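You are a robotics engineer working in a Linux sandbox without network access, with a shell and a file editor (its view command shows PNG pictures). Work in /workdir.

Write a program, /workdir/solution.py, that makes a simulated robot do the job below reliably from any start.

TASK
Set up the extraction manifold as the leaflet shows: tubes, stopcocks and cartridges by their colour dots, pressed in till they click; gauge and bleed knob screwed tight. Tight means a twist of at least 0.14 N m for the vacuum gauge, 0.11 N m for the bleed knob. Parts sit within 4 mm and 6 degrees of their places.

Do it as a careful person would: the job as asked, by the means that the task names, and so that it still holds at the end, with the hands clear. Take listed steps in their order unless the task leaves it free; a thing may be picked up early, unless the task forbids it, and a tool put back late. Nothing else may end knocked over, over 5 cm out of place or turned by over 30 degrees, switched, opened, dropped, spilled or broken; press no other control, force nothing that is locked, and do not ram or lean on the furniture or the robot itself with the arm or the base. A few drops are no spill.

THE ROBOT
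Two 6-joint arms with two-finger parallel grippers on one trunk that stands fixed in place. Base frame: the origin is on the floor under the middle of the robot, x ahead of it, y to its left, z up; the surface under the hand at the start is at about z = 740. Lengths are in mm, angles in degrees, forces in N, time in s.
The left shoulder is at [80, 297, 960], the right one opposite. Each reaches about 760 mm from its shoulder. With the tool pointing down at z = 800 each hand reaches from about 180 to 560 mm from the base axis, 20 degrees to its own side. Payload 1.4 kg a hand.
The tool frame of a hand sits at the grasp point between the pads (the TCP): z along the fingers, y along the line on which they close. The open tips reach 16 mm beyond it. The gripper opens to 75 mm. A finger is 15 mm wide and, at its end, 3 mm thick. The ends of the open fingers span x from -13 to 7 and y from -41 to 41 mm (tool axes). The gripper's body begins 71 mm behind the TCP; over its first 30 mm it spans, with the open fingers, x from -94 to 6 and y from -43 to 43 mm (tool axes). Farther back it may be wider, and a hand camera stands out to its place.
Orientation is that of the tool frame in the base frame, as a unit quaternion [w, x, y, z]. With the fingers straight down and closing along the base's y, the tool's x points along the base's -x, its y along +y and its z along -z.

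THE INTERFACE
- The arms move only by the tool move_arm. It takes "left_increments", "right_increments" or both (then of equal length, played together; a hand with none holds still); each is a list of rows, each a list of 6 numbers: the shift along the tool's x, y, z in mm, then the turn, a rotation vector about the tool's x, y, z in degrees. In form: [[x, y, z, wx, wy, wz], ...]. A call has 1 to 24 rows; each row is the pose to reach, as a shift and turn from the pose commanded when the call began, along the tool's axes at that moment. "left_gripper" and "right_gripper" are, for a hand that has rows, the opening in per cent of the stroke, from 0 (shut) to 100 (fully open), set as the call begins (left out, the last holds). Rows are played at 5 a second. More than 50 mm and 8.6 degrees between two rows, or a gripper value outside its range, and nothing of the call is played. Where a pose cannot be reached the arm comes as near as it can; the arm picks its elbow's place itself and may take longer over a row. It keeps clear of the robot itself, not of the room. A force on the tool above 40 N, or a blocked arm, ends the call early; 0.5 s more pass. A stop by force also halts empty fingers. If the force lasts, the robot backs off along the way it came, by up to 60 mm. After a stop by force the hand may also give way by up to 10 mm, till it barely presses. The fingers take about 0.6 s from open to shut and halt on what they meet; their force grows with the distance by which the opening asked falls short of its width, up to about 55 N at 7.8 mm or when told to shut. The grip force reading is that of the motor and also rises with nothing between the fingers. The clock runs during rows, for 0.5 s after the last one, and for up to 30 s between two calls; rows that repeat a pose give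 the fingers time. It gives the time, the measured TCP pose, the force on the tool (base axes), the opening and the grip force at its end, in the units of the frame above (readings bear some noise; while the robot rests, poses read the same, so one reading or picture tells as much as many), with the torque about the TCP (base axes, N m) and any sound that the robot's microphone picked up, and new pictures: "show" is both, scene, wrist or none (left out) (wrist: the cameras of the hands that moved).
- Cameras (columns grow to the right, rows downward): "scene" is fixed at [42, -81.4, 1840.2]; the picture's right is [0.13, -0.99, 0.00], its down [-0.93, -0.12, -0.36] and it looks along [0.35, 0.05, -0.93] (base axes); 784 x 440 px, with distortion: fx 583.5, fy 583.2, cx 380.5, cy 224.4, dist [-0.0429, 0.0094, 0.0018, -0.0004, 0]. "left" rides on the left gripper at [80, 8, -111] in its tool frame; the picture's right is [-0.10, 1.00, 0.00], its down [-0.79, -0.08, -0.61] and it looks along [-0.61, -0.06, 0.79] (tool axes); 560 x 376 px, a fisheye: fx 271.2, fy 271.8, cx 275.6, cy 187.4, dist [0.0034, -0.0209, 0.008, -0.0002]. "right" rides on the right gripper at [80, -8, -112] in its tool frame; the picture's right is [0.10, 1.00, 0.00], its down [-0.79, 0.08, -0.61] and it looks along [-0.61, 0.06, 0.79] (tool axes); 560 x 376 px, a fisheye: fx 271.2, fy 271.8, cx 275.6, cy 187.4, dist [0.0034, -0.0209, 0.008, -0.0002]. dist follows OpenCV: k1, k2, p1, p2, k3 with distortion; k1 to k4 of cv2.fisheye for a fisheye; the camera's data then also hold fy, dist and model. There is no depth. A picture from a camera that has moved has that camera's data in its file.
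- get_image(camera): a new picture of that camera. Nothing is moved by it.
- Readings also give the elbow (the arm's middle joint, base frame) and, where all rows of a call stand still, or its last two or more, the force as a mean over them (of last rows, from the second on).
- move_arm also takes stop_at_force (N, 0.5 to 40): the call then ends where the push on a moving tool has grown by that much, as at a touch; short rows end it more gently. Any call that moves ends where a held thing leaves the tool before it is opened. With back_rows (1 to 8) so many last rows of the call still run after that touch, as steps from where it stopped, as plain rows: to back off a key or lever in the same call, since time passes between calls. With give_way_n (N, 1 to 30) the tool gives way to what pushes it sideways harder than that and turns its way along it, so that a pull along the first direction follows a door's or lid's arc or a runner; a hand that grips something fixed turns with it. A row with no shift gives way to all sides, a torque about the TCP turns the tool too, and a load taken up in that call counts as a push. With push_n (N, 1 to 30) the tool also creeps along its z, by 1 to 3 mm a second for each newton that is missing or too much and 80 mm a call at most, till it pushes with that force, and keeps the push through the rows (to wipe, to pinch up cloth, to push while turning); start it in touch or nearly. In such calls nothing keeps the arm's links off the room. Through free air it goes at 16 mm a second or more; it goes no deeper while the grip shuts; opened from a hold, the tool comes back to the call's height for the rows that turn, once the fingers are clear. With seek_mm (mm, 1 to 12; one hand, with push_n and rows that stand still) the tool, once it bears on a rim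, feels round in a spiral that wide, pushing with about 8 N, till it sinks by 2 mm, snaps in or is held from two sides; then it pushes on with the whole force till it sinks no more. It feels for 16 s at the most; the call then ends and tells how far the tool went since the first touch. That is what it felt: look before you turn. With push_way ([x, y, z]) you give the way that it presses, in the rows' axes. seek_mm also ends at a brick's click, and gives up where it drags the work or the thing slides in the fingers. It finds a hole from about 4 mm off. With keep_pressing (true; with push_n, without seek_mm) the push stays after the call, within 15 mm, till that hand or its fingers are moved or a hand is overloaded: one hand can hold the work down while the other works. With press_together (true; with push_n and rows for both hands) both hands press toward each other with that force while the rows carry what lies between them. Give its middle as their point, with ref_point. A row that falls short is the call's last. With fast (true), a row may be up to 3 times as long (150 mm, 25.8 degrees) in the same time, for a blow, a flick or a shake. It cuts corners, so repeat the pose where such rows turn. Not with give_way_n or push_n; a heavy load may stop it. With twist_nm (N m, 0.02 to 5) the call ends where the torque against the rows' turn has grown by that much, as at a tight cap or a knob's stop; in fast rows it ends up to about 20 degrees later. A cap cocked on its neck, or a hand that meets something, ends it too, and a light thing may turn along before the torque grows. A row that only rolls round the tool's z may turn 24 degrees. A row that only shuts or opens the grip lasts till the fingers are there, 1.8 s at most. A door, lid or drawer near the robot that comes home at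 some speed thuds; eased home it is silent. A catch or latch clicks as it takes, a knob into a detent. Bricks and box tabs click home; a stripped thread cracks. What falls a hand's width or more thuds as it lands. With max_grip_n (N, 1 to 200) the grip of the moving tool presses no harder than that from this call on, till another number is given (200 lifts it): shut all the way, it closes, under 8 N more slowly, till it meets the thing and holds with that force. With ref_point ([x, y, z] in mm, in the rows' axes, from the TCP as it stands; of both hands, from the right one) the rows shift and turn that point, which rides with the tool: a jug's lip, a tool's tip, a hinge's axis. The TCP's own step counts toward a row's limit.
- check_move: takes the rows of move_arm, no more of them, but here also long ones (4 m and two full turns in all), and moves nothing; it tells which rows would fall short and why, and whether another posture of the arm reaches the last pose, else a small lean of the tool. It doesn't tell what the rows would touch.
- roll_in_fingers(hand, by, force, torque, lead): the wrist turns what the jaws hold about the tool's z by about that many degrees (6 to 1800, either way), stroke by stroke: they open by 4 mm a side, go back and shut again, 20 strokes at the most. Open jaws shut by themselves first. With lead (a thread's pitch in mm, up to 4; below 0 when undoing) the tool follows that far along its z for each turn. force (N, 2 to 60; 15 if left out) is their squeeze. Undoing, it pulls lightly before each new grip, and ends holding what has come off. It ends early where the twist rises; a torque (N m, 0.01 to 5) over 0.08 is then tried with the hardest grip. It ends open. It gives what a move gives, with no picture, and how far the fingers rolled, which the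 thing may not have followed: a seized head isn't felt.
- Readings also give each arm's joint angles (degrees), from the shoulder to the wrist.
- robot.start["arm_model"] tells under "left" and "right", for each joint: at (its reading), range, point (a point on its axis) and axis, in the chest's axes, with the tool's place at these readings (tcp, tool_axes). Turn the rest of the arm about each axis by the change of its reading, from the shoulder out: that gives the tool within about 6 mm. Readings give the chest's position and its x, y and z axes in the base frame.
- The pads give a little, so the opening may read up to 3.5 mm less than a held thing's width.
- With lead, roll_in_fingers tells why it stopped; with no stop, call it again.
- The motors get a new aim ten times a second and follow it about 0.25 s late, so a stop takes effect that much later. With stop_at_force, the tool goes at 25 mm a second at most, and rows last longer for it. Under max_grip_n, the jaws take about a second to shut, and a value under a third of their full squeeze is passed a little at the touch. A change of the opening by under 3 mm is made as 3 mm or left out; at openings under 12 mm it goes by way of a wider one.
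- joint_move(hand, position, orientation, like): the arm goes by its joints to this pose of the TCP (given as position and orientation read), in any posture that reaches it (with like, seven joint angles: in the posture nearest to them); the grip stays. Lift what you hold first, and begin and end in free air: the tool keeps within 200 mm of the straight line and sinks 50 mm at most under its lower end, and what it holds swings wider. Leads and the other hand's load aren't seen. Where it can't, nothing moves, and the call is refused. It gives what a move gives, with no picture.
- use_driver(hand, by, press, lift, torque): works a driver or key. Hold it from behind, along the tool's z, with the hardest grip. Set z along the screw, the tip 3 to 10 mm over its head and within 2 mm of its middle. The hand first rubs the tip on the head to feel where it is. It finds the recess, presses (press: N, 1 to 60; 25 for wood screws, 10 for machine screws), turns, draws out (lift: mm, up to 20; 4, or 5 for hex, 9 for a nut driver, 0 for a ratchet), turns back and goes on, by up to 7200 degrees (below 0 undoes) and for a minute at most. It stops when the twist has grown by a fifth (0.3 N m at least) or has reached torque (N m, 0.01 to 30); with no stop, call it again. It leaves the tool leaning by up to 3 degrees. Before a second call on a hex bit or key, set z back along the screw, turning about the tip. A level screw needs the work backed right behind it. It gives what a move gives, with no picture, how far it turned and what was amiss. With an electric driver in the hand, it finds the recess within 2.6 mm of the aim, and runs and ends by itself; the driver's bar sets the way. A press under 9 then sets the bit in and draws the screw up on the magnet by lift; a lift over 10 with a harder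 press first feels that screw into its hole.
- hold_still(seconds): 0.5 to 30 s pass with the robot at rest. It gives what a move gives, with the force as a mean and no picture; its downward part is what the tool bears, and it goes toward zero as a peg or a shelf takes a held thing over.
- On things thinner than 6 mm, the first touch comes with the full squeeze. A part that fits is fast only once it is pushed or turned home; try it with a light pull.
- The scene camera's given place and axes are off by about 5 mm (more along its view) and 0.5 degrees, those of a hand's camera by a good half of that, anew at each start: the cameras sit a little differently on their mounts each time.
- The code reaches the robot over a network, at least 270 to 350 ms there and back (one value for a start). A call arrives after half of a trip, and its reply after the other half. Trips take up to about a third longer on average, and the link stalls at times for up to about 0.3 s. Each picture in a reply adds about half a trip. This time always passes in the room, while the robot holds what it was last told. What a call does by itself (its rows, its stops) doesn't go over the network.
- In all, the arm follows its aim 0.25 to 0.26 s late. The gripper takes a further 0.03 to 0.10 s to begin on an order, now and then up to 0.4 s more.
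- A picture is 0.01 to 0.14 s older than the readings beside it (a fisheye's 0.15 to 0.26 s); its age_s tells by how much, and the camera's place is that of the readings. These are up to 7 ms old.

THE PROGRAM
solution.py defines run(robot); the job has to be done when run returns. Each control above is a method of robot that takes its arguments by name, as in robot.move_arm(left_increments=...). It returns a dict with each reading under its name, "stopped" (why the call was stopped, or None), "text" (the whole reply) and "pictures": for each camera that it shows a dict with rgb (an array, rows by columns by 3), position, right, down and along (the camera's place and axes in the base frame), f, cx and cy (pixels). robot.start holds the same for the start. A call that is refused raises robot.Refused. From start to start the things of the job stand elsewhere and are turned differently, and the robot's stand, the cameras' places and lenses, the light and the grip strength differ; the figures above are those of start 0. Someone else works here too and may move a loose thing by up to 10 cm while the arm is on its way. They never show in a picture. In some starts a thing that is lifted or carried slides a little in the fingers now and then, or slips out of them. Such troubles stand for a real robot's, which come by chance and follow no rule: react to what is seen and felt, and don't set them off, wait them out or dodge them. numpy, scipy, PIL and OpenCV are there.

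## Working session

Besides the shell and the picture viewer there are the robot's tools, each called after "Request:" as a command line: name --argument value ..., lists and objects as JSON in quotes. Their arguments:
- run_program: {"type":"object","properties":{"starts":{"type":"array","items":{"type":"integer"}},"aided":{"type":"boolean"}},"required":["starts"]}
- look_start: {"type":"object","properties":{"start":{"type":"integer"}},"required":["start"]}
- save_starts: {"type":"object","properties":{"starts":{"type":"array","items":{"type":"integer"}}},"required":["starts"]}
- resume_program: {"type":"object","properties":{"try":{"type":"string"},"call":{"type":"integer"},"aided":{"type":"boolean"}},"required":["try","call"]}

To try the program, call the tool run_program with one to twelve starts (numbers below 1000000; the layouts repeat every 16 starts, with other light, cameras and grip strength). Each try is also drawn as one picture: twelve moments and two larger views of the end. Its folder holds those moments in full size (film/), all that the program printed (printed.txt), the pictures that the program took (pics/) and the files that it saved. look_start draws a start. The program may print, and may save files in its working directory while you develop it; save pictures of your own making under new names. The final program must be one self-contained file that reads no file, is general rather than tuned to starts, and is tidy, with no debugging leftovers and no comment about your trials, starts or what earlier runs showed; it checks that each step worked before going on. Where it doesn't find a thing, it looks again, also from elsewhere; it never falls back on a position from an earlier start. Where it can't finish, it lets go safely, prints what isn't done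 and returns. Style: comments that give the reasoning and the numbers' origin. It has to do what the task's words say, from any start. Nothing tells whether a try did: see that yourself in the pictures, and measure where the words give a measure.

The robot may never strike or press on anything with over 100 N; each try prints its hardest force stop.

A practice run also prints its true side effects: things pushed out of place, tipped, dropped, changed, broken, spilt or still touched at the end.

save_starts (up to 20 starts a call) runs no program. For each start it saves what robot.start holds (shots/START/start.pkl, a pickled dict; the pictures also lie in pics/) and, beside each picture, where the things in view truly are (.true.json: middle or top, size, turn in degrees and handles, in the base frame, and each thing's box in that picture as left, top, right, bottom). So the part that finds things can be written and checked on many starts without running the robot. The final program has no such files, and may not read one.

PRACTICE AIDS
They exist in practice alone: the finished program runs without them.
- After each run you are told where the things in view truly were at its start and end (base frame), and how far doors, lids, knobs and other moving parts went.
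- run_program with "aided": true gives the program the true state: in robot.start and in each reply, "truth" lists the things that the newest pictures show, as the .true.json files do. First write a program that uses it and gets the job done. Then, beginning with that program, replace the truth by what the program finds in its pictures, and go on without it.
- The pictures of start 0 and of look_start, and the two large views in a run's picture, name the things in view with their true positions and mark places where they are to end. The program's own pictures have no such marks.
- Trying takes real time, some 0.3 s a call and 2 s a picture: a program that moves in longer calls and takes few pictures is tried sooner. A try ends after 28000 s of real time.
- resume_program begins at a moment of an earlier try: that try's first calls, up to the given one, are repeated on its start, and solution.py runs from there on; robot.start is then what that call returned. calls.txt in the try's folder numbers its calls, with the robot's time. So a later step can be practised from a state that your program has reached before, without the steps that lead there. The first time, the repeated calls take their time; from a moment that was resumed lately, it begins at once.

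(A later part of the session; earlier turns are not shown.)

```bash
cd /workdir; cat src/i_hands.py
```

```text
# ---------------------------------------------------------------- taking and placing

# Where to try next if a part misses its hole: across and along the closing line. Across comes
# first, as only that way can a part have shifted between the pads.
ASIDE = ((0, 0), (0, 0), (1.5, 0), (-1.5, 0), (0, 1.5), (0, -1.5), (3, 0), (-3, 0), (4.5, 0), (-4.5, 0))


class Handler(Scout):
    """Takes things and puts them down, each time aiming from a picture taken just before."""

    def lower(self, arm, T, step):
        """Go down to a pose or till something bears; friction can fake a light touch, so it is tried twice."""
        for force in (6, 11):
            if arm.line(T, step, stop_at_force=force) or arm.place()[2, 3] < T[2, 3] + 6.5:
                return

    def approach(self, arm, site, frame_, opening):
        """Bring the open fingers round a thing."""
        thing = site.thing

        def at(height):
            return raised(thing.pose @ frame_, height)

        self.travel(arm, at(site.hover(frame_)), opening)
        self.confirm(arm, thing)
        if max(apart(site.at, thing.pose)) > 6:
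            raise Trouble(f'the {thing.name} is not quite where it seemed')
        if site.hover(frame_) > 36:
            arm.line(at(site.hover(frame_) - 9), 4)
        arm.line(at(18), 6)
        if thing.seat is None:
            self.confirm(arm, thing)
        self.lower(arm, at(0), 4)
        if apart(arm.place(), at(0))[0] > 7:
            thing.astray = thing.seat is None
            raise Trouble(f'the fingers do not get round the {thing.name}')

    def seize(self, arm, site, number):
        thing, table = site.thing, site.table
        frame_, width, span = table.frame[number], table.width[number], table.span[number]
        opening = site.opening(arm.hand, frame_, span)
        self.approach(arm, site, frame_, opening)
        # The pads bring a thing into the middle and square it to themselves; the rest of a miss stays.
        miss = to_row(inverse(arm.place()) @ thing.pose @ frame_) * (1, 0, 1, 0, 1, 0)
        arm.grip(0, max_grip_n=200)
        if not width - PAD_GIVE < arm.gap < span + 2.5:
            thing.astray = thing.seat is None or arm.gap < width
            arm.grip(opening)
            raise Trouble(f'the fingers missed the {thing.name}')
        if thing is self.world.lid:
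            frame_ = table.frame[table.key == table.key[number]][0]
        arm.take(thing, from_row(miss) @ inverse(frame_), width, span)

    def put(self, arm, site):
        """Set the held thing into a site and let go of it."""
        thing, planned, spin = arm.load, None, None

        def at(height):
            return raised(site.place() @ spin @ inverse(arm.hold), height)

        for attempt, (across, along) in enumerate(ASIDE):
            # A thing that has slid far in the fingers needs another pose of the hand.
            for _ in range(2):
                if planned is None or max(apart(planned, arm.hold)) > 6:
                    planned, (cost, spin) = arm.hold, site.spin_for(arm.hand, arm.hold, arm.span)
                    if np.isinf(cost):
                        raise Trouble(f'the {thing.name} lies badly in the hand')
                    self.travel(arm, at(site.lift))
                    if site.seat is self.world.tray:
                        self.confirm(arm, site.seat)
                    else:
                        self.match(arm.view())
            arm.line(at(site.depth + 12), 3.5)
            self.match(arm.view())
            closing = unit(at(0)[:3, 1] * (1, 1, 0))
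            aside = across * np.cross(closing, EZ) + along * closing
            aim = pose(aside) @ at(0)
            # Near full stretch a small turn of the tool is a large one of the elbow, which overshoots.
            if site.seat is self.world.lid and apart(aim, arm.place())[1] < 2.5:
                aim = pose(aside - self.offset(arm, site)) @ arm.place()
            # Short steps use up the joints' friction before the part meets the rim.
            for height in (5.5, 3, 2.5, 2):
                arm.line(raised(aim, site.depth + height), 2, stop_at_force=8)
                if height < 4 and np.hypot(*(self.offset(arm, site) - aside)[:2]) < 0.6:
                    break
            if site.seat is self.world.lid:
                arm.line(raised(aim, site.depth - 4), 1.5)
                seated = self.click_home(arm, site, hard=attempt % 2)
            else:
                self.lower(arm, raised(aim, -4), 2 if site.depth < 30 else 4.5)
                seated = self.offset(arm, site)[2] < max(3.5, site.depth / 6)
            if seated:
                if site.seat is self.world.tank and thing.kind in VALVE_HOLES:
                    arm.press(8)
                self.release(arm, site, spin)
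                return
            arm.line(raised(arm.place(), site.depth + 14 - self.offset(arm, site)[2]), 5, trust=0)
        raise Trouble(f'the {thing.name} does not go in')

    def offset(self, arm, site):
        """How far the foot of the thing in the hand is from its place."""
        return (arm.place() @ arm.hold - site.place())[:3, 3]

    def click_home(self, arm, site, hard):
        """Press a part into its socket till it snaps. False if it has missed the socket."""
        # The fits take up to 25 N, and friction in the joints eats some 6 N of what is asked.
        arm.load.done = arm.press(41 if hard else 32)
        offset = self.offset(arm, site)
        # One that is in but has not snapped stays for another press: pulling it out would lift the lid.
        return arm.load.done or np.hypot(*offset[:2]) < 4 and -4 < offset[2] < site.depth - 2.5

    def release(self, arm, site, spin):
        thing = arm.load
        frame_ = spin @ inverse(arm.hold)
        arm.relax()
        if site.seat is None:
            site.local = pose(self.offset(arm, site) * (1, 1, 0)) @ site.local
        arm.load = thing.holder = None
        self.settle(thing, site, spin)
        arm.grip(site.opening(arm.hand, frame_, arm.span))
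        arm.line(raised(arm.place(), site.hover(frame_)))

    def set_down(self, arm):
        """Get rid of a held thing where it can be taken anew: in a free hole, or else on the bench."""
        thing = arm.load
        for find in (free_holes, free_spots):
            sites = find(self.world, thing)
            costs = [site.spin_for(arm.hand, arm.hold, arm.span)[0] for site in sites]
            for k in np.argsort(costs)[:2]:
                if arm.load and np.isfinite(costs[k]):
                    with contextlib.suppress(Trouble):
                        self.put(arm, sites[k])
        if arm.load:
            self.let_go(arm)

    def let_go(self, arm):
        """Lower a held thing, leaning as it does, onto the most open spot in reach."""
        thing, room, now = arm.load, bench_room(self.world, arm.load), pose(axes=arm.place()[:3, :3])
        points = skin(thing.solids(now @ arm.hold))[:, :3]
        height = BENCH + 30 - min(points[:, 2].min(), -12)
        spots = [spun(2, swing, shoulder(arm.hand) * (1, 1, 0)) @ spun(2, yaw, (radius, 0, height))
                 for swing in range(-72, 73, 8) for radius in (280, 350, 420) for yaw in range(0, 360, 20)]
        spot = min(spots, key=lambda T: strain(posture(arm.hand, T @ now)) + 600 / max(room(apply(T, points)).min(), 1))
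        self.travel(arm, spot @ now)
        self.lower(arm, raised(spot @ now, -36), 3)
        arm.relax()
        arm.lose()
        arm.grip(STROKE)
        arm.withdraw()

    def fetch(self, site):
        """Get a small thing out of an awkward place with any pinch, and put it where it can be taken properly."""
        hand, frame_, opening = rough_grip(site)
        arm, thing = self.arms[hand], site.thing
        self.approach(arm, site, frame_, opening)
        arm.grip(0, max_grip_n=25)
        if arm.gap < 3:
            thing.astray = True
            arm.grip(opening)
            raise Trouble(f'the fingers missed the {thing.name}')
        # It may still turn between the pads, so only nearly shut fingers mean that it is lost.
        arm.take(thing, inverse(frame_), PAD_GIVE + 3, opening)
        arm.withdraw()
        self.let_go(arm)

    def drag(self, site):
        """Pull the lid along the bench toward where it can be lifted."""
        pull = best_drag(self.world, site)
        if pull is None:
            raise Impasse('the lid is out of reach')
        hand, frame_, hook, shift = pull
        arm, opening = self.arms[hand], 60 if hook else 32
        self.approach(arm, site, frame_, opening)
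        if not hook:
            arm.grip(0, max_grip_n=30)
        # The soft wrist is set against the lid's friction of about 2 N, and a hook is kept down.
        start, force = arm.place(), 2 * unit(shift) - 1.0 * hook * EZ
        count = int(np.linalg.norm(shift) / 7) + 1
        arm.follow([straining(hand, pose(shift * k / count) @ start, force * min(1, k / 3), 16 * EZ)
                    for k in range(1, count + 1)], 0, stop_at_force=18)
        arm.relax()
        self.world.put(site.thing, pose((arm.place() - start)[:3, 3] * (1, 1, 0)) @ site.thing.pose)
        site.thing.astray = True
        arm.grip(opening)
        arm.withdraw()

    def recover(self, thing, sites):
        """Get back to empty hands and a known place for the thing."""
        for arm in self.arms.values():
            arm.withdraw()
            if arm.load:
                self.set_down(arm)
        self.catch_up()
        if thing.astray:
            self.relocate(thing, sites)

    def bring(self, thing, goals):
        """Carry a thing to one of the sites that `goals` gives, with as many stops and new tries as it needs."""
        sites, reason = goals(), 'it takes too many stops'
        for _ in range(10):
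            try:
                self.recover(thing, sites)
                local = thing.pose if thing.seat is None else inverse(thing.seat.pose) @ thing.pose
                start, ends = Site(self.world, thing, thing.seat, local, thing.depth), goals()
                if not ends:
                    return
                leg = route(self.world, start, ends)
                if leg:
                    hand, number, end = leg
                    arm, sites = self.arms[hand], [start, end]
                    self.seize(arm, start, number)
                    arm.line(raised(arm.place(), start.lift))
                    self.put(arm, end)
                    if end in ends:
                        return
                elif thing is self.world.lid and start.own.high[:, 2].max() < BENCH + LID_TOP + 5:
                    self.drag(start)
                elif thing.kind in RESTS and thing.seat is None:
                    self.fetch(start)
                else:
                    raise Impasse(f'no hand can bring the {thing.name} to its place')
            except Impasse:
                raise
            except Trouble as trouble:
                reason = trouble
                self.world.mishaps += [arm.place() for arm in self.arms.values()]
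        raise Impasse(f'gave up on the {thing.name}: {reason}')
```

```bash
cd /workdir; cat src/a_base.py src/g_belief.py
```

```text
"""Sets up the extraction manifold with two arms.

Every thing has a model: edges that the cameras match, and solids that the hands keep clear of.
A hand's picture gives the true place of that hand among the things, so each grip and each
insertion is aimed from a picture taken just before it. Lengths are in mm, angles in degrees.
"""
import contextlib
import functools
import itertools
from types import SimpleNamespace

import cv2
import numpy as np
from scipy.ndimage import maximum_filter, minimum_filter
from scipy.optimize import linear_sum_assignment
from scipy.sparse.csgraph import dijkstra
from scipy.spatial.transform import Rotation

BENCH = 740.0
HANDS = ('left', 'right')
EX, EY, EZ = np.eye(3)


class Trouble(Exception):
    """A step that did not work out."""


class Impasse(Trouble):
    """A step that will not work out by trying it again at once."""


# ---------------------------------------------------------------- poses

def turn(axis, angle):
    """Rotation matrix about the axis 0, 1 or 2. This and the next two also work on arrays."""
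    c, s = np.cos(np.radians(angle)), np.sin(np.radians(angle))
    i, j = (axis + 1) % 3, (axis + 2) % 3
    matrix = np.zeros(np.shape(angle) + (3, 3))
    matrix[..., axis, axis] = 1
    matrix[..., i, i] = matrix[..., j, j] = c
    matrix[..., i, j], matrix[..., j, i] = -s, s
    return matrix


def pose(place=(0, 0, 0), axes=np.eye(3)):
    matrix = np.zeros((np.shape(place)[:-1] or axes.shape[:-2]) + (4, 4))
    matrix[..., :3, :3], matrix[..., :3, 3], matrix[..., 3, 3] = axes, place, 1
    return matrix


def spun(axis, angle, place=(0, 0, 0)):
    return pose(place, turn(axis, angle))


def inverse(T):
    return pose(-T[:3, :3].T @ T[:3, 3], T[:3, :3].T)


def apply(T, points):
    return np.asarray(points, float) @ T[:3, :3].T + T[:3, 3]


def from_row(row):
    """Pose of a shift and a rotation vector, as in a row of move_arm."""
    return pose(row[:3], Rotation.from_rotvec(row[3:], degrees=True).as_matrix())


def to_row(T):
    return np.r_[T[:3, 3], Rotation.from_matrix(T[:3, :3]).as_rotvec(degrees=True)]


def nudged(T, row):
    """A pose shifted, and turned about its own origin, by a row in the base's axes."""
    return pose(T[:3, 3] + row[:3], from_row(row)[:3, :3] @ T[:3, :3])


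def apart(A, B):
    """Distance and angle between two poses."""
    row = to_row(inverse(A) @ B)
    return np.linalg.norm(row[:3]), np.linalg.norm(row[3:])


def unit(v):
    return v / (np.linalg.norm(v, axis=-1, keepdims=True) + 1e-12)


def heading(v):
    return np.degrees(np.arctan2(v[1], v[0]))


def angle_between(a, b):
    return np.degrees(np.arccos(np.clip(unit(a) @ unit(b), -1, 1)))


def raised(T, height):
    return pose((0, 0, height)) @ T


def tool_pose(place, azimuth, lean):
    """Fingers down, closing level, their tips swung forward by lean toward the azimuth."""
    return pose(place, turn(2, azimuth) @ turn(1, 180 - lean))




# ---------------------------------------------------------------- where the hands truly are

class Belief:
    """A Kalman filter over the errors of the arms' readings and of the things' places.

    An arm's error is a row in its tool frame, and the sum of many small causes. The mean and the
    spread of each are those that pictures of fixed things showed.
    """
    CAUSES = np.array(
        # A part that holds only near the posture of the last picture.
        [(0, 0.6)] * 3 + [(0, 0.08)] * 3
        # Offsets of the joints.
        + [(0, 0.8), (0, 0.4), (0, 0.4), (0, 2.3), (0, 1.6), (0, 2.0)]
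        # The hand's weight bends the shoulder and two joints of the wrist, and takes up the play of these two.
        + [(0.14, 0.06), (0.35, 0.2), (0.35, 0.4), (0.13, 0.1), (0.13, 0.1)]
        # The shoulder sits a little off and leans back, and each link sits a little off on the one before.
        + [(0, 4), (0, 4), (-2.2, 4), (0, 0.2), (-0.97, 0.45), (0, 0.1)] + ([(0, 0.7)] * 3 + [(0, 0.11)] * 3) * 7)
    MASS_CENTRE = np.array([-OFFSET, 0, -130])

    def __init__(self, world):
        self.world = world
        self.anchors = dict.fromkeys(HANDS, np.zeros(6))
        sizes = [len(self.CAUSES)] * 2 + [6] * len(world.things)
        ends = np.cumsum(sizes)
        self.slots = {key: np.arange(end - size, end) for key, size, end in zip([*HANDS, *world.things], sizes, ends)}
        self.mean, self.covariance = np.zeros(ends[-1]), np.eye(ends[-1])
        for hand in HANDS:
            self.mean[self.slots[hand]] = np.divide(*self.CAUSES.T)

    def nearness(self, hand, joints):
        return np.exp(-0.5 * (np.linalg.norm(joints - self.anchors[hand]) / 30) ** 2)

    def terms(self, hand, joints):
        """What each cause, at the size of its spread, does to the tool at these joints."""
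        frames, slopes = links(hand, joints), joint_slopes(hand, joints)
        down = -frames[6][2, :3]
        weight = np.r_[np.degrees(down), np.cross(self.MASS_CENTRE, down)] @ slopes / 100
        columns = [np.eye(6) * self.nearness(hand, joints), slopes, (slopes * weight)[:, [1, 3, 4]],
                   (slopes * np.tanh(10 * weight))[:, 3:5]]
        for T in inverse(frames[6]) @ np.array([pose(shoulder(hand))] + frames):
            axes = T[:3, :3]
            columns.append(np.block([[axes, np.radians(np.cross(T[:3, 3], axes.T)).T], [0 * axes, axes]]))
        return np.hstack(columns) * self.CAUSES[:, 1]

    def error(self, hand, joints):
        return from_row(self.terms(hand, joints) @ self.mean[self.slots[hand]])

    def spread(self, key, joints=None):
        """The spread of a thing's row, or of a hand's at these joints."""
        terms = np.eye(6) if joints is None else self.terms(key, joints)
        return np.sqrt(np.diag(terms @ self.covariance[np.ix_(self.slots[key], self.slots[key])] @ terms.T))

    def loosen(self, key, spread, kept=1.0):
        """Add doubt to a thing's place, or to the local part of a hand's; keep a share of the old."""
        slot = self.slots[key][:6]
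        self.mean[slot] *= kept
        self.covariance[slot] *= kept
        self.covariance[:, slot] *= kept
        self.covariance[slot, slot] += np.square(spread)

    def arrive(self, hand, joints):
        """Move the local part to a new posture; friction renews a little of it even in the same."""
        kept = 0.8 * self.nearness(hand, joints)
        self.loosen(hand, np.sqrt(1 - kept ** 2), kept)
        self.anchors[hand] = joints

    def learn(self, hand, joints, fit, seen):
        """Take in what a fit says about the hand and the things seen, each with its number in it."""
        numbers = [0, *seen.values()]
        cells = np.concatenate([6 * k + np.arange(6) for k in numbers])
        spreads = np.concatenate([fit.spreads[k] for k in numbers])
        # Taking the fit's own prior out again leaves what the picture alone has told.
        certainty = np.linalg.inv(fit.covariance[np.ix_(cells, cells)])
        pull, certainty = certainty @ fit.rows.ravel()[cells], certainty - np.eye(len(cells))
        terms = np.zeros((len(cells), len(self.mean)))
        terms[:6, self.slots[hand]] = self.terms(hand, joints)
        for row, thing in enumerate(seen, 1):
            terms[6 * row + np.arange(6), self.slots[thing]] = 1
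        terms /= spreads[:, None]
        cross = self.covariance @ terms.T
        gain = cross @ np.linalg.inv(np.eye(len(cells)) + certainty @ terms @ cross)
        self.mean += gain @ pull
        self.covariance -= gain @ certainty @ cross.T
        self.covariance = (self.covariance + self.covariance.T) / 2
        for thing in self.world.placed():
            if thing.seat is None:
                self.world.put(thing, nudged(thing.pose, self.mean[self.slots[thing]] * (1, 1, 1, 1, 1, not thing.is_round())))
            self.mean[self.slots[thing]] = 0


class View:
    """A hand's picture with the readings that belong to it."""

    def __init__(self, arm, data):
        self.arm, self.data, self.gap = arm, data, arm.gap
        arm.sense(Picture(data).place @ inverse(arm.given_mount))
        self.read, self.joints = arm.trailing(arm.lag) @ arm.read, arm.joints
        self.load, self.hold = arm.load, arm.hold

    @functools.lru_cache(maxsize=4)
    def picture(self):
        picture, view = Picture(self.data), inverse(self.arm.mount)
        for front, side in itertools.product((False, True), (1, -1)):
            finger = (FINGER + (0, self.gap / 2, 0))[(FINGER[:, 0] > 7) | (not front)] * (1, side, 1)
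            for part in (finger[finger[:, 2] > -31], finger[finger[:, 2] < -29]):
                picture.hide(apply(view, part), front)
        picture.hide(apply(view, BODY), True)
        return picture

    def tool(self):
        return self.read @ self.arm.belief.error(self.arm.hand, self.joints)

    def camera(self):
        return self.tool() @ self.arm.mount


class Arm:
    """One arm, moved by true poses: what the belief knows of its error is allowed for."""

    def __init__(self, robot, hand, belief):
        self.robot, self.hand, self.belief = robot, hand, belief
        self.load = self.hold = self.grasp = self.width = self.span = None
        self.refuge, self.heard, self.joints, self.lag = 0.0, '', np.zeros(6), 0.0
        self.note(robot.start)
        self.aim = self.read
        self.mount = self.given_mount = inverse(self.read) @ Picture(robot.start['pictures'][hand]).place

    def sense(self, read):
        """Take in a reading of the pose. No weight loads the first joint, so the arm trails its motor by its play."""
        joints = posture(self.hand, read)
        self.read, self.joints, self.lag = read, joints, np.clip(self.lag + joints[0] - self.joints[0], -PLAY, PLAY)

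    def trailing(self, lag):
        return spun(2, -SIDE[self.hand] * lag, shoulder(self.hand)) @ pose(-shoulder(self.hand))

    def note(self, reply):
        quaternion = np.roll(reply[self.hand + '_orientation'], -1)
        self.sense(pose(reply[self.hand + '_position'], Rotation.from_quat(quaternion).as_matrix()))
        self.gap = reply[self.hand + '_finger_gap']
        self.force = np.array(reply[self.hand + '_wrist_force'])
        self.torque = np.array(reply[self.hand + '_ft_torque'])
        self.stopped, self.text = reply.get('stopped'), reply.get('text', '')
        self.heard += self.text.partition('heard')[2]

    def place(self):
        return self.trailing(self.lag) @ self.read @ self.belief.error(self.hand, self.joints)

    def view(self):
        return View(self, self.robot.get_image(camera=self.hand)['pictures'][self.hand])

    def calibrate(self, views):
        """Find the camera's place on the hand from the open fingers, the one sharp thing in a mean."""
        picture = Picture({**views[0].data, 'rgb': np.mean([view.data['rgb'] for view in views], 0)})
        fit = Fit(picture, pose(), self.given_mount, [0] * 6)
        if fit.add(finger_outline(), pose(), [2.5, 2.5, 3, 0.3, 0.3, 0.3], held=True):
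            self.mount = inverse(fit.view(1))

    def play(self, rows, opening=None, **options):
        """One call of move_arm; False if it was stopped. `aim` keeps count of the commanded pose."""
        if opening is not None:
            options[self.hand + '_gripper'] = float(np.clip(100 * opening / STROKE, 0, 100))
        try:
            self.note(self.robot.move_arm(**{self.hand + '_increments': np.round(rows, 3).tolist()}, **options))
        except self.robot.Refused as refusal:
            raise Trouble(f'a move was refused: {refusal}') from refusal
        short = 'out of reach' in self.text
        if short or self.stopped and 'stop_at_force' not in options:
            self.aim = self.read
        else:
            # A touch leaves the aim on the rows' line, as far as the tool got.
            way, got = rows[-1][:3], to_row(inverse(self.aim) @ self.read)[:3]
            self.aim = self.aim @ from_row(rows[-1] * (np.clip(way @ got / (way @ way + 1e-6), 0, 1) if self.stopped else 1))
        if self.load and self.gap < self.width - PAD_GIVE:
            raise Trouble(f'the {self.lose().name} slipped out')
        if short:
            raise Trouble(f'the {self.hand} arm falls short')
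        return not self.stopped

    def follow(self, poses, trust=1.0, wait=False, **options):
        """Go through true poses; False if stopped.

        Friction leaves the hand about 1 mm behind its aim. Going on the same way the lag stays, so
        the rows count from the reading (trust 1); going to and fro they count from the aim (0).
        """
        self.aim = self.aim @ from_row(trust * to_row(inverse(self.aim) @ self.read))
        for first in range(0, len(poses), 23):
            # A first row that stands still lasts until the fingers are there.
            joints, lag, last = self.joints - self.lag * np.eye(6)[0], self.lag, np.zeros(6)
            rows = [last] * (wait and not first)
            for T in poses[first:first + 23]:
                swing = joints[0]
                for _ in range(2):
                    aim = T @ inverse(self.belief.error(self.hand, joints))
                    joints = posture(self.hand, aim)
                # To swing the arm at all, its motor first has to cross the play.
                lag = np.clip(lag + 4 * (joints[0] - swing), -PLAY, PLAY)
                step = to_row(inverse(self.aim @ from_row(last)) @ self.trailing(-lag) @ aim)
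                last = to_row(from_row(last) @ from_row(within_a_row(step)))
                rows.append(last)
            if not self.play(rows, **options):
                return False
        return True

    def line(self, T, step=8.0, **options):
        start = self.place()
        row = to_row(inverse(start) @ T)
        count = int(max(np.linalg.norm(row[:3]), 3 * np.linalg.norm(row[3:])) / step) + 1
        return self.follow([start @ from_row(row * (k + 1) / count) for k in range(count)], **options)

    def swing(self, end, **options):
        """A straight move of the joints that starts and ends softly."""
        start = posture(self.hand, self.place())
        length, angle = sweep(self.hand, start, end)
        count = int(max(length / 26, angle / 5)) + 3
        shares = (1 - np.cos(np.pi * np.arange(1, count + 1) / count)) / 2
        if not self.follow([links(self.hand, start + (end - start) * share)[6] for share in shares], 0.4, **options):
            raise Trouble(f'the {self.hand} arm was stopped on its way')

    def grip(self, opening, **options):
        self.play(np.zeros((1, 6)), opening, **options)

    def relax(self):
        """Take off what the hand still presses with."""
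        if apart(self.aim, self.read)[0] > 2:
            self.follow([self.place()] * int(apart(self.aim, self.read)[1] / 8 + 1), 0)

    def bear(self, force):
        """One step toward pushing the held thing straight down with a force; False if it was stopped.

        The wrist is far softer than the shoulder, so a plain move down would lever the thing sideways.
        Instead each joint makes up most of what its torque lacks for an upright force at the thing's foot.
        """
        back, joints = self.read[:3, :3].T, posture(self.hand, self.aim)
        wanted = force * back @ EZ
        lack = np.r_[back @ self.force - wanted, 1000 * back @ self.torque - np.cross(self.hold[:3, 3], wanted)]
        joints = np.clip(joints + 0.8 * stretch(self.hand, self.joints, lack), *LIMITS.T)
        return self.play([within_a_row(to_row(inverse(self.aim) @ links(self.hand, joints)[6]))] * 2)

    def press(self, most):
        """Press the held thing down, harder by steps and one more after it has snapped, and ease off. True if it has."""
        start, self.heard = self.place() @ self.hold, ''
        for force in range(8, most + 1, 3):
            snapped, stopped = 'snap' in self.heard, not self.bear(force)
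            # The links bend, so the readings sink by up to 0.6 mm a newton; more means that it has slid off.
            gone = (self.place() @ self.hold - start)[:3, 3]
            if snapped or stopped or np.hypot(*gone[:2]) > 5 + 0.3 * force or gone[2] < -9 - 0.6 * force:
                break
        for _ in range(6):
            if self.force[2] > 3:
                self.bear(max(self.force[2] - 14, -2))
        return 'snap' in self.heard

    def take(self, thing, hold, width, span):
        """Note that a thing is in the hand: its pose there, its width between the pads and at its widest."""
        self.load, self.hold, self.grasp, self.width, self.span = thing, hold, hold, width, span
        thing.holder, thing.seat, thing.vouched = self, None, False

    def lose(self):
        """Note that the held thing is no longer in the hand."""
        thing, self.load = self.load, None
        thing.pose, thing.holder, thing.astray = self.place() @ self.hold, None, True
        return thing

    def withdraw(self):
        """Straight up to the height at which the last travel ended, which is in free air."""
        rise, self.refuge = self.refuge - self.place()[2, 3], 0.0
        if rise > 5:
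            self.relax()
            self.line(raised(self.place(), rise))
```

```bash
cd /workdir; cat src/h_scout.py; cat dev/harness.py
```

```text
# ---------------------------------------------------------------- finding things

# The large things, and how well each tells the camera's pose.
LANDMARKS = {'tank': 1.0, 'tray': 1.0, 'rack': 1.0, 'lid': 1.2, 'stand': 0.3, 'leaflet': 0.2}
# The merit that a thing in good view reaches and that other things taken for it do not.
CONVINCING = dict(tank=110, tray=150, rack=105, lid=135, stand=68, leaflet=52,
                  gauge=34, knob=22, cartridge=18, tube=18, stopcock=12, plug=12)
# The survey: rings round the shoulder (radius, lean) and the first joint's angles on each. At 990
# the hand is over all but the leaflet, which stands beyond the outer ring.
TOUR = ((210, 0, (-45, 5, 55)), (310, 5, (45, 15, -15, -45)), (400, 22, (-25, 5, 35)))
PARKED = np.array([-50, *TUCKED])


class Sighting:
    """A place at which a view seems to show a thing."""

    def __init__(self, thing, view, fit, start):
        self.view, self.fit, self.start = view, fit, start
        self.share, self.count = fit.last['share'], fit.last['count']
        # An edge that is found counts for it, one that is missing a little less against it.
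        self.merit = self.count * (1.6 - 0.6 / self.share)
        self.pose = nudged(start, fit.change(1))
        self.middle = apply(self.pose, thing.edges[:, POINT].mean(0))
        eye = apply(inverse(self.pose), view.camera()[:3, 3])
        for surface, colour, merit, cost in COATS.get(thing.kind, ()):
            points = surface[facing(surface, eye), POINT]
            seen = apply(inverse(view.camera()) @ self.pose, points[~screened(points, eye, Solids(thing.solids(pose())))])
            pixels = fit.picture.project(seen[fit.picture.shows(seen)])
            if len(pixels) > 2:
                self.merit += (merit + cost) * fit.picture.is_colour(pixels, colour).mean() - cost
        # Small things roll off large ones, whose dots and parts are what is most often mistaken for them.
        if thing.kind in RESTS and Solids(thing.solids(start)).low[:, 2].min() > BENCH + 12:
            self.merit -= CONVINCING[thing.kind] / 3
        # Between two poses of one thing, missing edges weigh more; and one askew has more freedom to fit.
        self.rank = self.merit * self.share ** 2 * (1 if thing.rests(start) else 0.75)


class Scout:
    """Moves the arms through free air and keeps the world up to date from their pictures."""

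    def __init__(self, robot):
        self.world = World()
        self.belief = Belief(self.world)
        self.arms = {hand: Arm(robot, hand, self.belief) for hand in HANDS}

    def offer(self, fit, edges, at, spread, screens, least):
        origin = pose(at[:3, 3])
        return fit.add(moved(inverse(origin) @ at, edges), origin, spread, screens=screens, least=least)

    def match(self, view, focus=()):
        """Fit the known things to a view and learn from it. Gives the fit and the things seen."""
        world, belief, hand = self.world, self.belief, view.arm.hand
        belief.arrive(hand, view.joints)
        picture, tool, camera = view.picture(), view.tool(), inverse(view.camera())
        fit = Fit(picture, tool, view.arm.mount, 1.3 * belief.spread(hand, view.joints))
        screens = world.screens(more=view.load.solids(tool @ view.hold, False) if view.load else ())
        shown = {}
        for thing in world.placed():
            points = apply(camera @ thing.pose, thing.edges[:, POINT])
            if thing.seat is None and (thing in focus or thing.kind not in RESTS):
                shown[thing] = (picture.shows(points) & (np.linalg.norm(points, axis=1) < 600)).mean()
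        seen = {}
        # Large things in full view come first: they are hard to mistake, and narrow the search.
        for thing in sorted(shown, key=lambda t: -shown[t] * LANDMARKS.get(t.kind, 0)):
            if shown[thing] > 0.2:
                belief.loosen(thing, np.array([0.2, 0.2, 0, 0, 0, 0.1]) * (thing is not world.tank))
                spread = 1.3 * belief.spread(thing) + (0.4, 0.4, 0.2, 0.1, 0.1, 0.3)
                # The gauge's steel mirrors the bench, so half of its outline may not show.
                least = 0.43 if thing is world.gauge else 0.58
                number = self.offer(fit, world.edges(thing, focus), thing.pose, spread, screens, least)
                if number:
                    seen[thing], thing.missed = number, 0
                elif thing.kind in LANDMARKS and fit.last['share'] < 0.4 and fit.last['shown'] > 0.7 * CONVINCING[thing.kind]:
                    thing.missed += 1
        if seen:
            belief.learn(hand, view.joints, fit, seen)
        if view.load:
            self.match_load(view, picture)
        return fit, seen

    def match_load(self, view, picture):
        """See how a thing lies in the hand: between flat pads it can slide, swing about the closing line and roll.

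        A large slide is only believed if it explains the picture clearly better than a small one.
        """
        arm, thing, grasp, best, least = view.arm, view.load, view.arm.grasp, None, 0
        pads = spun(1, heading(grasp[[2, 0], 2]), (0, 0, 8))
        edges, roll = moved(inverse(pads) @ grasp, thing.edges), 8 if thing.kind == 'stopcock' else 0.7
        # Anything may lie behind a held thing, so its pale parts can as well be the darker side of an edge.
        edges[edges[:, TINT].min(1) > 0, EITHER] = 1
        screens = self.world.screens(more=thing.solids(view.tool() @ grasp, False))
        # A thing that was gripped askew may or may not have squared itself to the pads.
        askew = 1 + 35 * abs(grasp[1, 2])
        for spread in ((1.2, 0.5, 0.7, askew, 2.5, roll), (4, 0.5, 4, askew, 8, roll)):
            fit = Fit(picture, view.tool(), arm.mount, [0] * 6)
            if fit.add(edges, pads, spread, True, screens, 0.4, view.gap) and fit.last['count'] > least:
                best, arm.hold = fit, fit.pose(1) @ inverse(pads) @ grasp
                arm.grasp = arm.hold if least else grasp
            least = 1.25 * fit.last['count'] + 4
        return best

    def sight(self, view, thing, start):
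        """Match a thing near a pose in one view. Gives a sighting, or None."""
        world, fit = self.world, Fit(view.picture(), view.tool(), view.arm.mount, [0.1] * 3 + [0.01] * 3)
        # What the camera's pose may be off by shows as a thing that floats or leans.
        doubt = self.belief.spread(view.arm.hand, view.joints) + 3 * (not thing.rests(start))
        spread = [4, 4, 2 + doubt[:3].max(), *[0.5 + doubt[3:].max()] * 2, 8 if thing.kind in RESTS else 2.5]
        screens = world.screens([thing] + world.riders(thing), thing.solids(start, False))
        return self.offer(fit, world.edges(thing), start, spread, screens, 0.38) and Sighting(thing, view, fit, start)

    def scan(self, view, thing, area=AREA):
        """Search a view for a thing. Gives sightings, the best first."""
        world, picture, camera = self.world, view.picture(), view.camera()
        others = [s for t in world.placed([thing] + world.riders(thing)) for s in t.solids(clear=t is not world.tank)]
        taken, edges, ground, starts = Solids(others), world.edges(thing), world.ground(area, thing), []
        dotted = thing in (world.rack, world.lid)
        for rest in RESTS.get(thing.kind, [pose()]) + PROPPED.get(thing.kind, []) * thing.astray:
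            if thing.kind in RESTS:
                headings = [0] if abs(rest[2, 2]) > 0.9 else range(0, 360, 9)
            else:
                headings = range(-135, -45, 2) if thing is world.leaflet else range(0, 360, 4)
            # The gauge shows either its dial or its stem, so each gets candidates of its own.
            for marks in zip(thing.marks()) if thing is world.gauge else [thing.marks()[::1 + dotted]]:
                starts += candidates(picture, camera, edges, marks, rest, ground, taken, headings)
        if dotted and thing.astray:
            starts += candidates_askew(picture, camera, edges, thing.marks())
        sightings = list(filter(None, (self.sight(view, thing, start) for start in starts)))
        # Two things cannot be in one place.
        if thing.kind in VALVE_HOLES and sightings:
            points = skin(others)[:, :3]
            sightings = [s for s in sightings if Solids(thing.solids(s.pose)).distance(points, 0).min() > -6]
        return sorted(sightings, key=lambda sighting: -sighting.rank)

    def accept(self, thing, sighting):
        view, flat = sighting.view, thing.rests(sighting.start)
        self.world.put(thing, sighting.start)
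        thing.seat, thing.astray = None, False
        self.belief.loosen(thing, (40, 40, 0.3, 0.1, 0.1, 10) if flat else (40, 40, 10, 5, 5, 10), kept=0)
        self.belief.arrive(view.arm.hand, view.joints)
        self.belief.learn(view.arm.hand, view.joints, sighting.fit, {thing: 1})
        thing.depth = 0.0 if flat else self.world.sunk(thing)

    def settle(self, thing, site, spin):
        """Note that a thing now stands at a site. The rack and the lid have play in the tank, so they stay their own."""
        self.world.put(thing, site.place() @ spin)
        thing.seat, thing.depth, thing.astray = None if thing.kind in LANDMARKS else site.seat, site.depth, False
        self.belief.loosen(thing, (1.2, 1.2, 1, 0.1, 0.1, 0.4) if site.seat else (3, 3, 0.3, 0.1, 0.1, 3), kept=0)

    def travel(self, arm, end, opening=None):
        """Move an arm to a posture or a pose, after the other one has got out of the way."""
        for other in self.arms.values():
            if other is not arm and np.abs(other.joints - PARKED).max() > 10 and end is not PARKED:
                self.travel(other, PARKED)
        end = posture(arm.hand, end) if end.ndim == 2 else end
        opening = None if arm.load else opening
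        load = (skin(arm.load.solids(arm.hold)), harm_of_a_fall(self.world, arm.load, arm.hold)) if arm.load else ()
        way = find_way(arm.hand, posture(arm.hand, arm.place()), end, arm.gap, self.world.obstacles(), opening, *load)
        arm.refuge = 0.0
        for k, joints in enumerate(way[1:], 2):
            arm.swing(joints, opening=opening if k == len(way) else None)
        arm.refuge = arm.place()[2, 3]

    def tour(self, move):
        """Pictures of the whole bench from both hands."""
        views = []
        for arm in (self.arms['right'], self.arms['left']):
            for radius, lean, swings in TOUR:
                for swing in swings:
                    joints = posture(arm.hand, tool_pose(shoulder(arm.hand) + (radius, 0, 30), 0, lean))
                    move(arm, np.r_[swing, joints[1:]], opening=STROKE)
                    views.append(arm.view())
            move(arm, PARKED)
        return views

    def look_at(self, point, skip=0):
        """Point a hand at a spot from close by; `skip` passes over the views that were best."""
        options, solids, screens = [], self.world.obstacles(more=self.world.fallen()), self.world.screens()
        glass = Solids(self.world.tank.solids() if self.world.tank.pose is not None else [])
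        for hand, aside, lean, distance in itertools.product(HANDS, range(-90, 91, 30), (0, 20, 40), (100, 150, 220)):
            T = tool_pose(point, heading(point - shoulder(hand)) + aside, lean) @ pose((0, 0, -distance))
            joints, eye = posture(hand, T), apply(T, self.arms[hand].mount[:3, 3])
            if leeway(joints).min() > 5 and clearance(hand, joints, STROKE, solids) > 20:
                hidden = [screened(point[None], eye, some, 0, 25)[0] for some in (screens, glass)]
                options.append((strain(joints) + distance / 25 + abs(lean - 25) / 15 + 20 * hidden[0] + 3 * hidden[1], hand, T, eye))
        chosen = []
        for _, hand, T, eye in sorted(options, key=lambda option: option[0]):
            if all(angle_between(eye - point, other - point) > 18 for _, _, other in chosen):
                chosen.append((hand, T, eye))
        if len(chosen) <= skip:
            raise Trouble('no hand can look there')
        hand, T, _ = chosen[skip]
        self.travel(self.arms[hand], T, STROKE)
        return self.arms[hand].view()

    def inspect(self, thing, point, radius):
        """Look for a thing round a spot from close by, and take it into the world if it is there.

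        From one side a small thing can look the same in two poses, so unless one pose stands out,
        there are more views and each pose is judged by all of them.
        """
        area = [(max(middle - radius, low), min(middle + radius, high)) for middle, (low, high) in zip(point, AREA)]
        point = np.array([*point[:2], BENCH + (20 if thing.kind in RESTS else 80)])
        views, starts, need = [], [], CONVINCING[thing.kind]
        for skip in range(4 if thing.astray else 3):
            try:
                views.append(self.look_at(point, skip))
            except Trouble:
                continue
            self.match(views[-1])
            starts += [sighting.start for sighting in self.scan(views[-1], thing, area)[:6]]
            rows = [list(filter(None, (self.sight(view, thing, start) for view in views))) for start in starts]
            rows = [(sum(s.rank for s in row), sum(sorted(s.merit for s in row)[-2:]), max(row, key=lambda s: s.rank)) for row in rows if row]
            rank, merit, best = max(rows, key=lambda row: row[0], default=(0, 0, None))
            if merit > need / 2:
                point = best.middle
                plain = best.share > 0.78 and all(other < 0.6 * rank or max(apart(s.pose, best.pose)) < 20 for other, _, s in rows)
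                if merit > (1 if plain else 1.4) * need and (plain or len(views) > 1):
                    self.accept(thing, best)
                    for view in views:
                        self.match(view, [thing])
                    return True
            elif skip and not thing.astray:
                break
        return False

    def search(self, thing, views):
        """Find a thing in the views of a tour: whatever looks like it gets a closer look."""
        doubtful, tried = [], []

        def holds(sighting):
            if any(np.linalg.norm(sighting.middle - other) < 25 for other in tried):
                return False
            tried.append(sighting.middle)
            return self.inspect(thing, sighting.middle, 50 if thing.kind in RESTS else 170)

        def support(sighting):
            return sum(s.merit ** 2 for s in doubtful if np.linalg.norm(s.middle - sighting.middle) < 12)

        for view in views:
            for sighting in self.scan(view, thing)[:2]:
                if sighting.merit >= 0.8 * CONVINCING[thing.kind] and sighting.share > 0.75 and holds(sighting):
                    return
                doubtful.append(sighting)
        if not any(len(tried) < 8 and holds(sighting) for sighting in sorted(doubtful, key=support, reverse=True)):
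            raise Trouble(f'the {thing.name} is not to be seen')

    def confirm(self, arm, thing):
        """Check from the hand's picture that a thing, or the tray that it stands in, has not been moved."""
        loose = thing if thing.seat is None else thing.seat
        seen = self.match(arm.view(), [thing])[1]
        if not (loose in seen or loose is self.world.tank or loose.depth or loose.vouched):
            before, loose.astray = loose.pose, True
            self.relocate(loose)
            # Found at the same place, it is only hard to see from here.
            loose.vouched = apart(before, loose.pose)[0] < 6
            raise Trouble(f'the {loose.name} was not seen where it had been')

    def stands_in(self, site):
        """Whether a picture shows the site's thing standing there."""
        thing = site.thing
        fit = self.match(self.look_at(site.own.high.max(0) * EZ + site.at[:3, 3] * (1, 1, 0)))[0]
        screens = self.world.screens(more=thing.solids(site.place(), False))
        return bool(self.offer(fit, thing.edges, site.place(), (1, 1, 2, 2, 2, 2), screens, 0.6))

    def relocate(self, thing, sites=()):
        """Find a thing again: in a hole that it may have dropped into, near its last place, or anywhere."""
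        middle = apply(thing.pose, thing.edges[:, POINT].mean(0))
        for arm in self.arms.values():
            arm.withdraw()
        for site in sites:
            if site.seat and np.hypot(*(thing.pose - site.at)[:2, 3]) < 15 and self.stands_in(site):
                self.settle(thing, site, pose())
                return
        if not self.inspect(thing, middle, 140 if thing.kind in RESTS else 250):
            views = self.tour(self.travel)
            for view in views:
                self.match(view)
            self.search(thing, views)

    def catch_up(self):
        """Find large things again that two pictures in a row should have shown: someone may have moved them."""
        for thing in self.world.placed():
            if thing.missed > 1 and not thing.depth and thing is not self.world.leaflet:
                self.inspect(thing, thing.pose[:3, 3], 250)
                # If it is only hard to see, this is not to happen after every other picture.
                thing.missed = -6

    def read_tray(self, views):
        """Tell by their bands' colours which parts stand in which holes of the tray."""
        world = self.world
        holes = [(kind, world.tray.pose @ pose((x, y, z))) for kind, (y, z, _) in TRAY_ROWS.items() for x in TRAY_X]
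        screens = world.screens(more=[s for kind, T in holes for s in Thing(kind).solids(T)])
        votes, counts = np.zeros((len(holes), len(COLOURS))), np.full(len(holes), 1e-6)
        for view in views:
            picture, camera = view.picture(), view.camera()
            for k, (kind, T) in enumerate(holes):
                radius, low, high = BANDS[kind]
                toward = heading(camera[:3, 3] - T[:3, 3])
                band = np.array([T[:3, 3] + turn(2, toward + side) @ (radius, 0, z)
                                 for side in (-35, 0, 35) for z in np.linspace(low + 2, high - 2, 4)])
                seen = apply(inverse(camera), band[~screened(band, camera[:3, 3], screens)])
                seen = seen[picture.shows(seen) & (np.linalg.norm(seen, axis=1) < 450)]
                votes[k] += [picture.is_colour(picture.project(seen), colour).sum() for colour in COLOURS]
                counts[k] += len(seen)
        shares = votes / counts[:, None]
        for row, kind in enumerate(TRAY_ROWS):
            table = shares[6 * row:6 * row + 6].T
            for part, colour, hole in zip(world.parts[kind], *linear_sum_assignment(-table)):
                part.paint(COLOURS[colour])
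                if table[colour, hole] > 0.3:
                    part.pose, part.seat = holes[6 * row + hole][1], world.tray
        world.plug.pose, world.plug.seat = holes[12 + shares[12:].max(1).argmin()][1], world.tray
        for part in world.riders(world.tray):
            part.depth = TRAY_TOP - (part.pose - world.tray.pose)[2, 3]
        world.stocked = True

    def survey(self):
        world = self.world
        self.arms['left'].swing(PARKED)
        views = self.tour(lambda arm, joints, **options: arm.swing(joints, **options))
        for arm in self.arms.values():
            arm.calibrate([view for view in views if view.arm is arm])
        large, best = [getattr(world, kind) for kind in LANDMARKS], {}
        for view in views:
            self.match(view)
            for thing in large:
                for sighting in self.scan(view, thing)[:1] if thing.pose is None else ():
                    if sighting.merit >= CONVINCING[thing.kind] and sighting.share > 0.8:
                        self.accept(thing, sighting)
                    elif thing not in best or sighting.merit > best[thing].merit:
                        best[thing] = sighting
        if world.leaflet.pose is None and world.leaflet in best:
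            self.accept(world.leaflet, best[world.leaflet])
        for view in views:
            self.match(view)
        for thing in large:
            if thing.pose is None:
                self.search(thing, views)
        close = self.look_at(apply(world.tray.pose, (0, -10, 100)))
        self.match(close)
        self.read_tray(views + [close])
        for thing in world.things:
            if thing.pose is None:
                self.search(thing, views)
        world.mark_borders()


# ================================================================ development only
import pickle, time, sys, re, os, traceback, glob
np.set_printoptions(precision=1,suppress=True,linewidth=220)
class Log:
    def __init__(s,r,n=0):
        s.r=r; s.start=r.start; s.Refused=r.Refused; s.f=open('log.pkl','wb'); s.n=n; s.put('start',{},r.start); s.truth={}
    def put(s,name,kw,out):
        o=out
        if isinstance(out,dict):
            o=dict(out)
            if 'pictures' in o: o['pictures']={c:{k:(cv2.imencode('.png',v)[1].tobytes() if k=='rgb' else v) for k,v in p.items()} for c,p in o['pictures'].items()}
        pickle.dump((s.n,name,kw,o),s.f); s.f.flush(); s.n+=1
    def __getattr__(s,name):
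        def call(**kw):
            if time.time()-T0>MAXS: raise Enough()
            try: out=getattr(s.r,name)(**kw)
            except s.r.Refused as e:
                s.put(name,kw,{'refused':str(e)}); raise
            s.put(name,kw,out); s.last=out
            for t in out.get('truth') or []: s.truth[t['name']]=t
            return out
        return call
LOG=None; T0=time.time(); OUT=None
def say(*a):
    print(f'[{LOG.n-1} {time.time()-T0:.0f}s]',*a,file=OUT,flush=True)
def drawfit(fit,sc=2,im=None):
    p=fit.picture; im=cv2.resize(p.rgb,None,fx=sc,fy=sc,interpolation=cv2.INTER_CUBIC) if im is None else im
    for k,it in enumerate(fit.items,1):
        for u in p.project(apply(fit.view(k),fit.visible(k)[:,POINT])): cv2.circle(im,tuple(np.round(((u+.5)*sc-.5)*4).astype(int)),4,(0,255,0) if it['held'] else (255,0,255),-1,cv2.LINE_AA,2)
    return im
HELD=[None]
_ml=Scout.match_load
def match_load(self,view,picture):
    HELD[0]=_ml(self,view,picture); return HELD[0]
Scout.match_load=match_load
_match=Scout.match
def match(self,view,*a,**k):
    before=view.tool(); arm=view.arm; HELD[0]=None; g=arm.grasp
    fit,seen=_match(self,view,*a,**k); h=HELD[0]
    say('look',arm.hand[0],'d',to_row(inverse(before)@view.tool()),'sp',self.belief.spread(arm.hand,view.joints)[:3],' '.join(f"{t.name.replace(' ','_')}:{fit.items[n-1]['count']}/{fit.items[n-1]['share']*100:.0f}" for t,n in seen.items()),*(['HELD',h.change(1),h.last['count'],round(h.last['share'],2)] if h else ['HELD?'] if view.load else []))
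    if view.n==LOG.n-1:
        im=drawfit(fit); im=drawfit(h,im=im) if h else im
        cv2.imwrite(f'f{view.n:04d}.jpg',im[::-1,::-1,::-1],[1,85])
        with open('looks.pkl','ab') as f: pickle.dump(dict(n=view.n,hand=arm.hand,before=before,tool=view.tool(),mount=arm.mount,gap=view.gap,grasp=g,hold=arm.hold,load=view.load and view.load.name,spread=self.belief.spread(arm.hand,view.joints),things={t.name:(t.pose,t.seat and t.seat.name,t.depth) for t in self.world.placed()}),f)
    return fit,seen
Scout.match=match
_ti=Trouble.__init__
def ti(s,m):
    say('TROUBLE',m); Exception.__init__(s,m); TROUBLES[0]+=1
    if TROUBLES[0]>MAXT: raise Enough()
Trouble.__init__=ti
def traced(cls,name,fmt):
    f=getattr(cls,name)
    def g(self,*a,**k):
        say('>>',name,fmt(self,*a,**k)); return f(self,*a,**k)
    setattr(cls,name,g)
sitename=lambda s: f"{s.thing.name}@{s.seat.name if s.seat else 'bench'}{s.local[:3,3]}"
traced(Handler,'seize',lambda s,arm,site,n: f"{sitename(site)} {arm.hand} lean{site.table.lean[n]:.0f} tilt{site.table.tilt[n]:.0f} h{site.table.height[n]:.0f}")
traced(Handler,'put',lambda s,arm,site: sitename(site))
traced(Handler,'release',lambda s,arm,site,spin: f"off {s.offset(arm,site)} tilt {angle_between((arm.place()@arm.hold)[:3,2],site.at[:3,2]):.1f}")
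traced(Handler,'drag',lambda s,site: sitename(site))
traced(Scout,'relocate',lambda s,t,*a: t.name)
traced(Scout,'inspect',lambda s,t,p,r: f'{t.name} {p[:2]} missed {t.missed}')
traced(Job,'screw',lambda s,t: t.name)
_off=Handler.offset
def offset(s,arm,site):
    r=_off(s,arm,site); say('offset',r); return r
Handler.offset=offset
_vi=View.__init__
def vi(self,*a): _vi(self,*a); self.n=LOG.n-1
View.__init__=vi
_accept=Scout.accept
def accept(self,thing,s):
    _accept(self,thing,s); say('found',thing.name,'in',s.view.n,s.count,round(s.share,2),thing.pose[:3,3],thing.pose[:3,2],round(heading(thing.pose[:,0]),1))
Scout.accept=accept
_scan=Scout.scan
def scan(self,view,thing,*a):
    r=_scan(self,view,thing,*a)
    if r and (a or thing.kind in RESTS): say('scan',thing.name,view.n,' '.join(f'{s.merit:.0f}/{s.share*100:.0f}@{s.middle[0]:.0f},{s.middle[1]:.0f}^{s.pose[2,2]:.1f}' for s in r[:3]))
    return r
Scout.scan=scan
_play=Arm.play
def play(self,rows,opening=None,**o):
    r0=self.read; a0=self.aim; ok=_play(self,rows,opening,**o); want=a0@from_row(np.array(rows[-1],float))
    extra=[l[:150] for l in self.text.split('\n') if not re.match(r'(left|right)_|time|chest|stops so|(left|right) joints allow|truth',l)]
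    say(self.hand[0],len(rows),'d',self.read[:3,3]-r0[:3,3],'err',self.read[:3,3]-want[:3,3],round(apart(self.read,want)[1],1),'at',self.place()[:3,3],'F',self.force,'T',np.round(self.torque*100).astype(int),'gap',self.gap,{**o,**({} if opening is None else {'open':round(float(opening),1)})} or '',*extra)
    return ok
Arm.play=play
class Pk(pickle.Pickler):
    def persistent_id(s,o):
        if isinstance(o,Log): return 'LOG'
        if isinstance(o,type) and globals().get(o.__name__) is o and o.__module__==Scout.__module__: return o.__name__
class Un(pickle.Unpickler):
    def persistent_load(s,n): return LOG if n=='LOG' else globals()[n]
def checkpoint(job,tag=''):
    with open(f's{LOG.n-1:04d}.pkl','wb') as f: Pk(f).dump(job)
    say('CHECKPOINT',tag)
def stepped(name):
    f=getattr(Job,name)
    def g(self,thing,*a,**k):
        checkpoint(self,f'{name} {thing.name}'); return f(self,thing,*a,**k)
    setattr(Job,name,g)
for name in ('fit_valve','fit_into_tank','fit_tube','fit_on_lid','screw'): stepped(name)
def begin(robot,resume=None):
    global LOG,OUT
    OUT=open('trace.txt','w')
    if resume and robot.start['time']>0:
        LOG=Log(robot,resume[1]); job=Un(open(glob.glob(f'/workdir/runs/{resume[0]}*/s{resume[1]:04d}.pkl')[0],'rb')).load()
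        for t in job.world.things: t.paint(t.colour)
        return LOG,job
    LOG=Log(robot); return LOG,None
class Enough(Exception): pass
def run(robot):
    robot,job=begin(robot,RESUME)
    try:
        try:
            if job is None:
                job=Job(robot); job.survey()
            body(job)
        except Trouble as trouble:
            print(f'Stopped: {trouble}.')
        job.finish()
    except Enough: print("cut off by the harness")
    except Exception: print(traceback.format_exc()[-500:])
    print(f'calls {LOG.n} real {time.time()-T0:.0f}s cpu {time.process_time():.0f}s troubles {TROUBLES[0]}')
def body(job): job.assemble()
RESUME=None; MAXT=99; MAXS=1e9; TROUBLES=[0]
```

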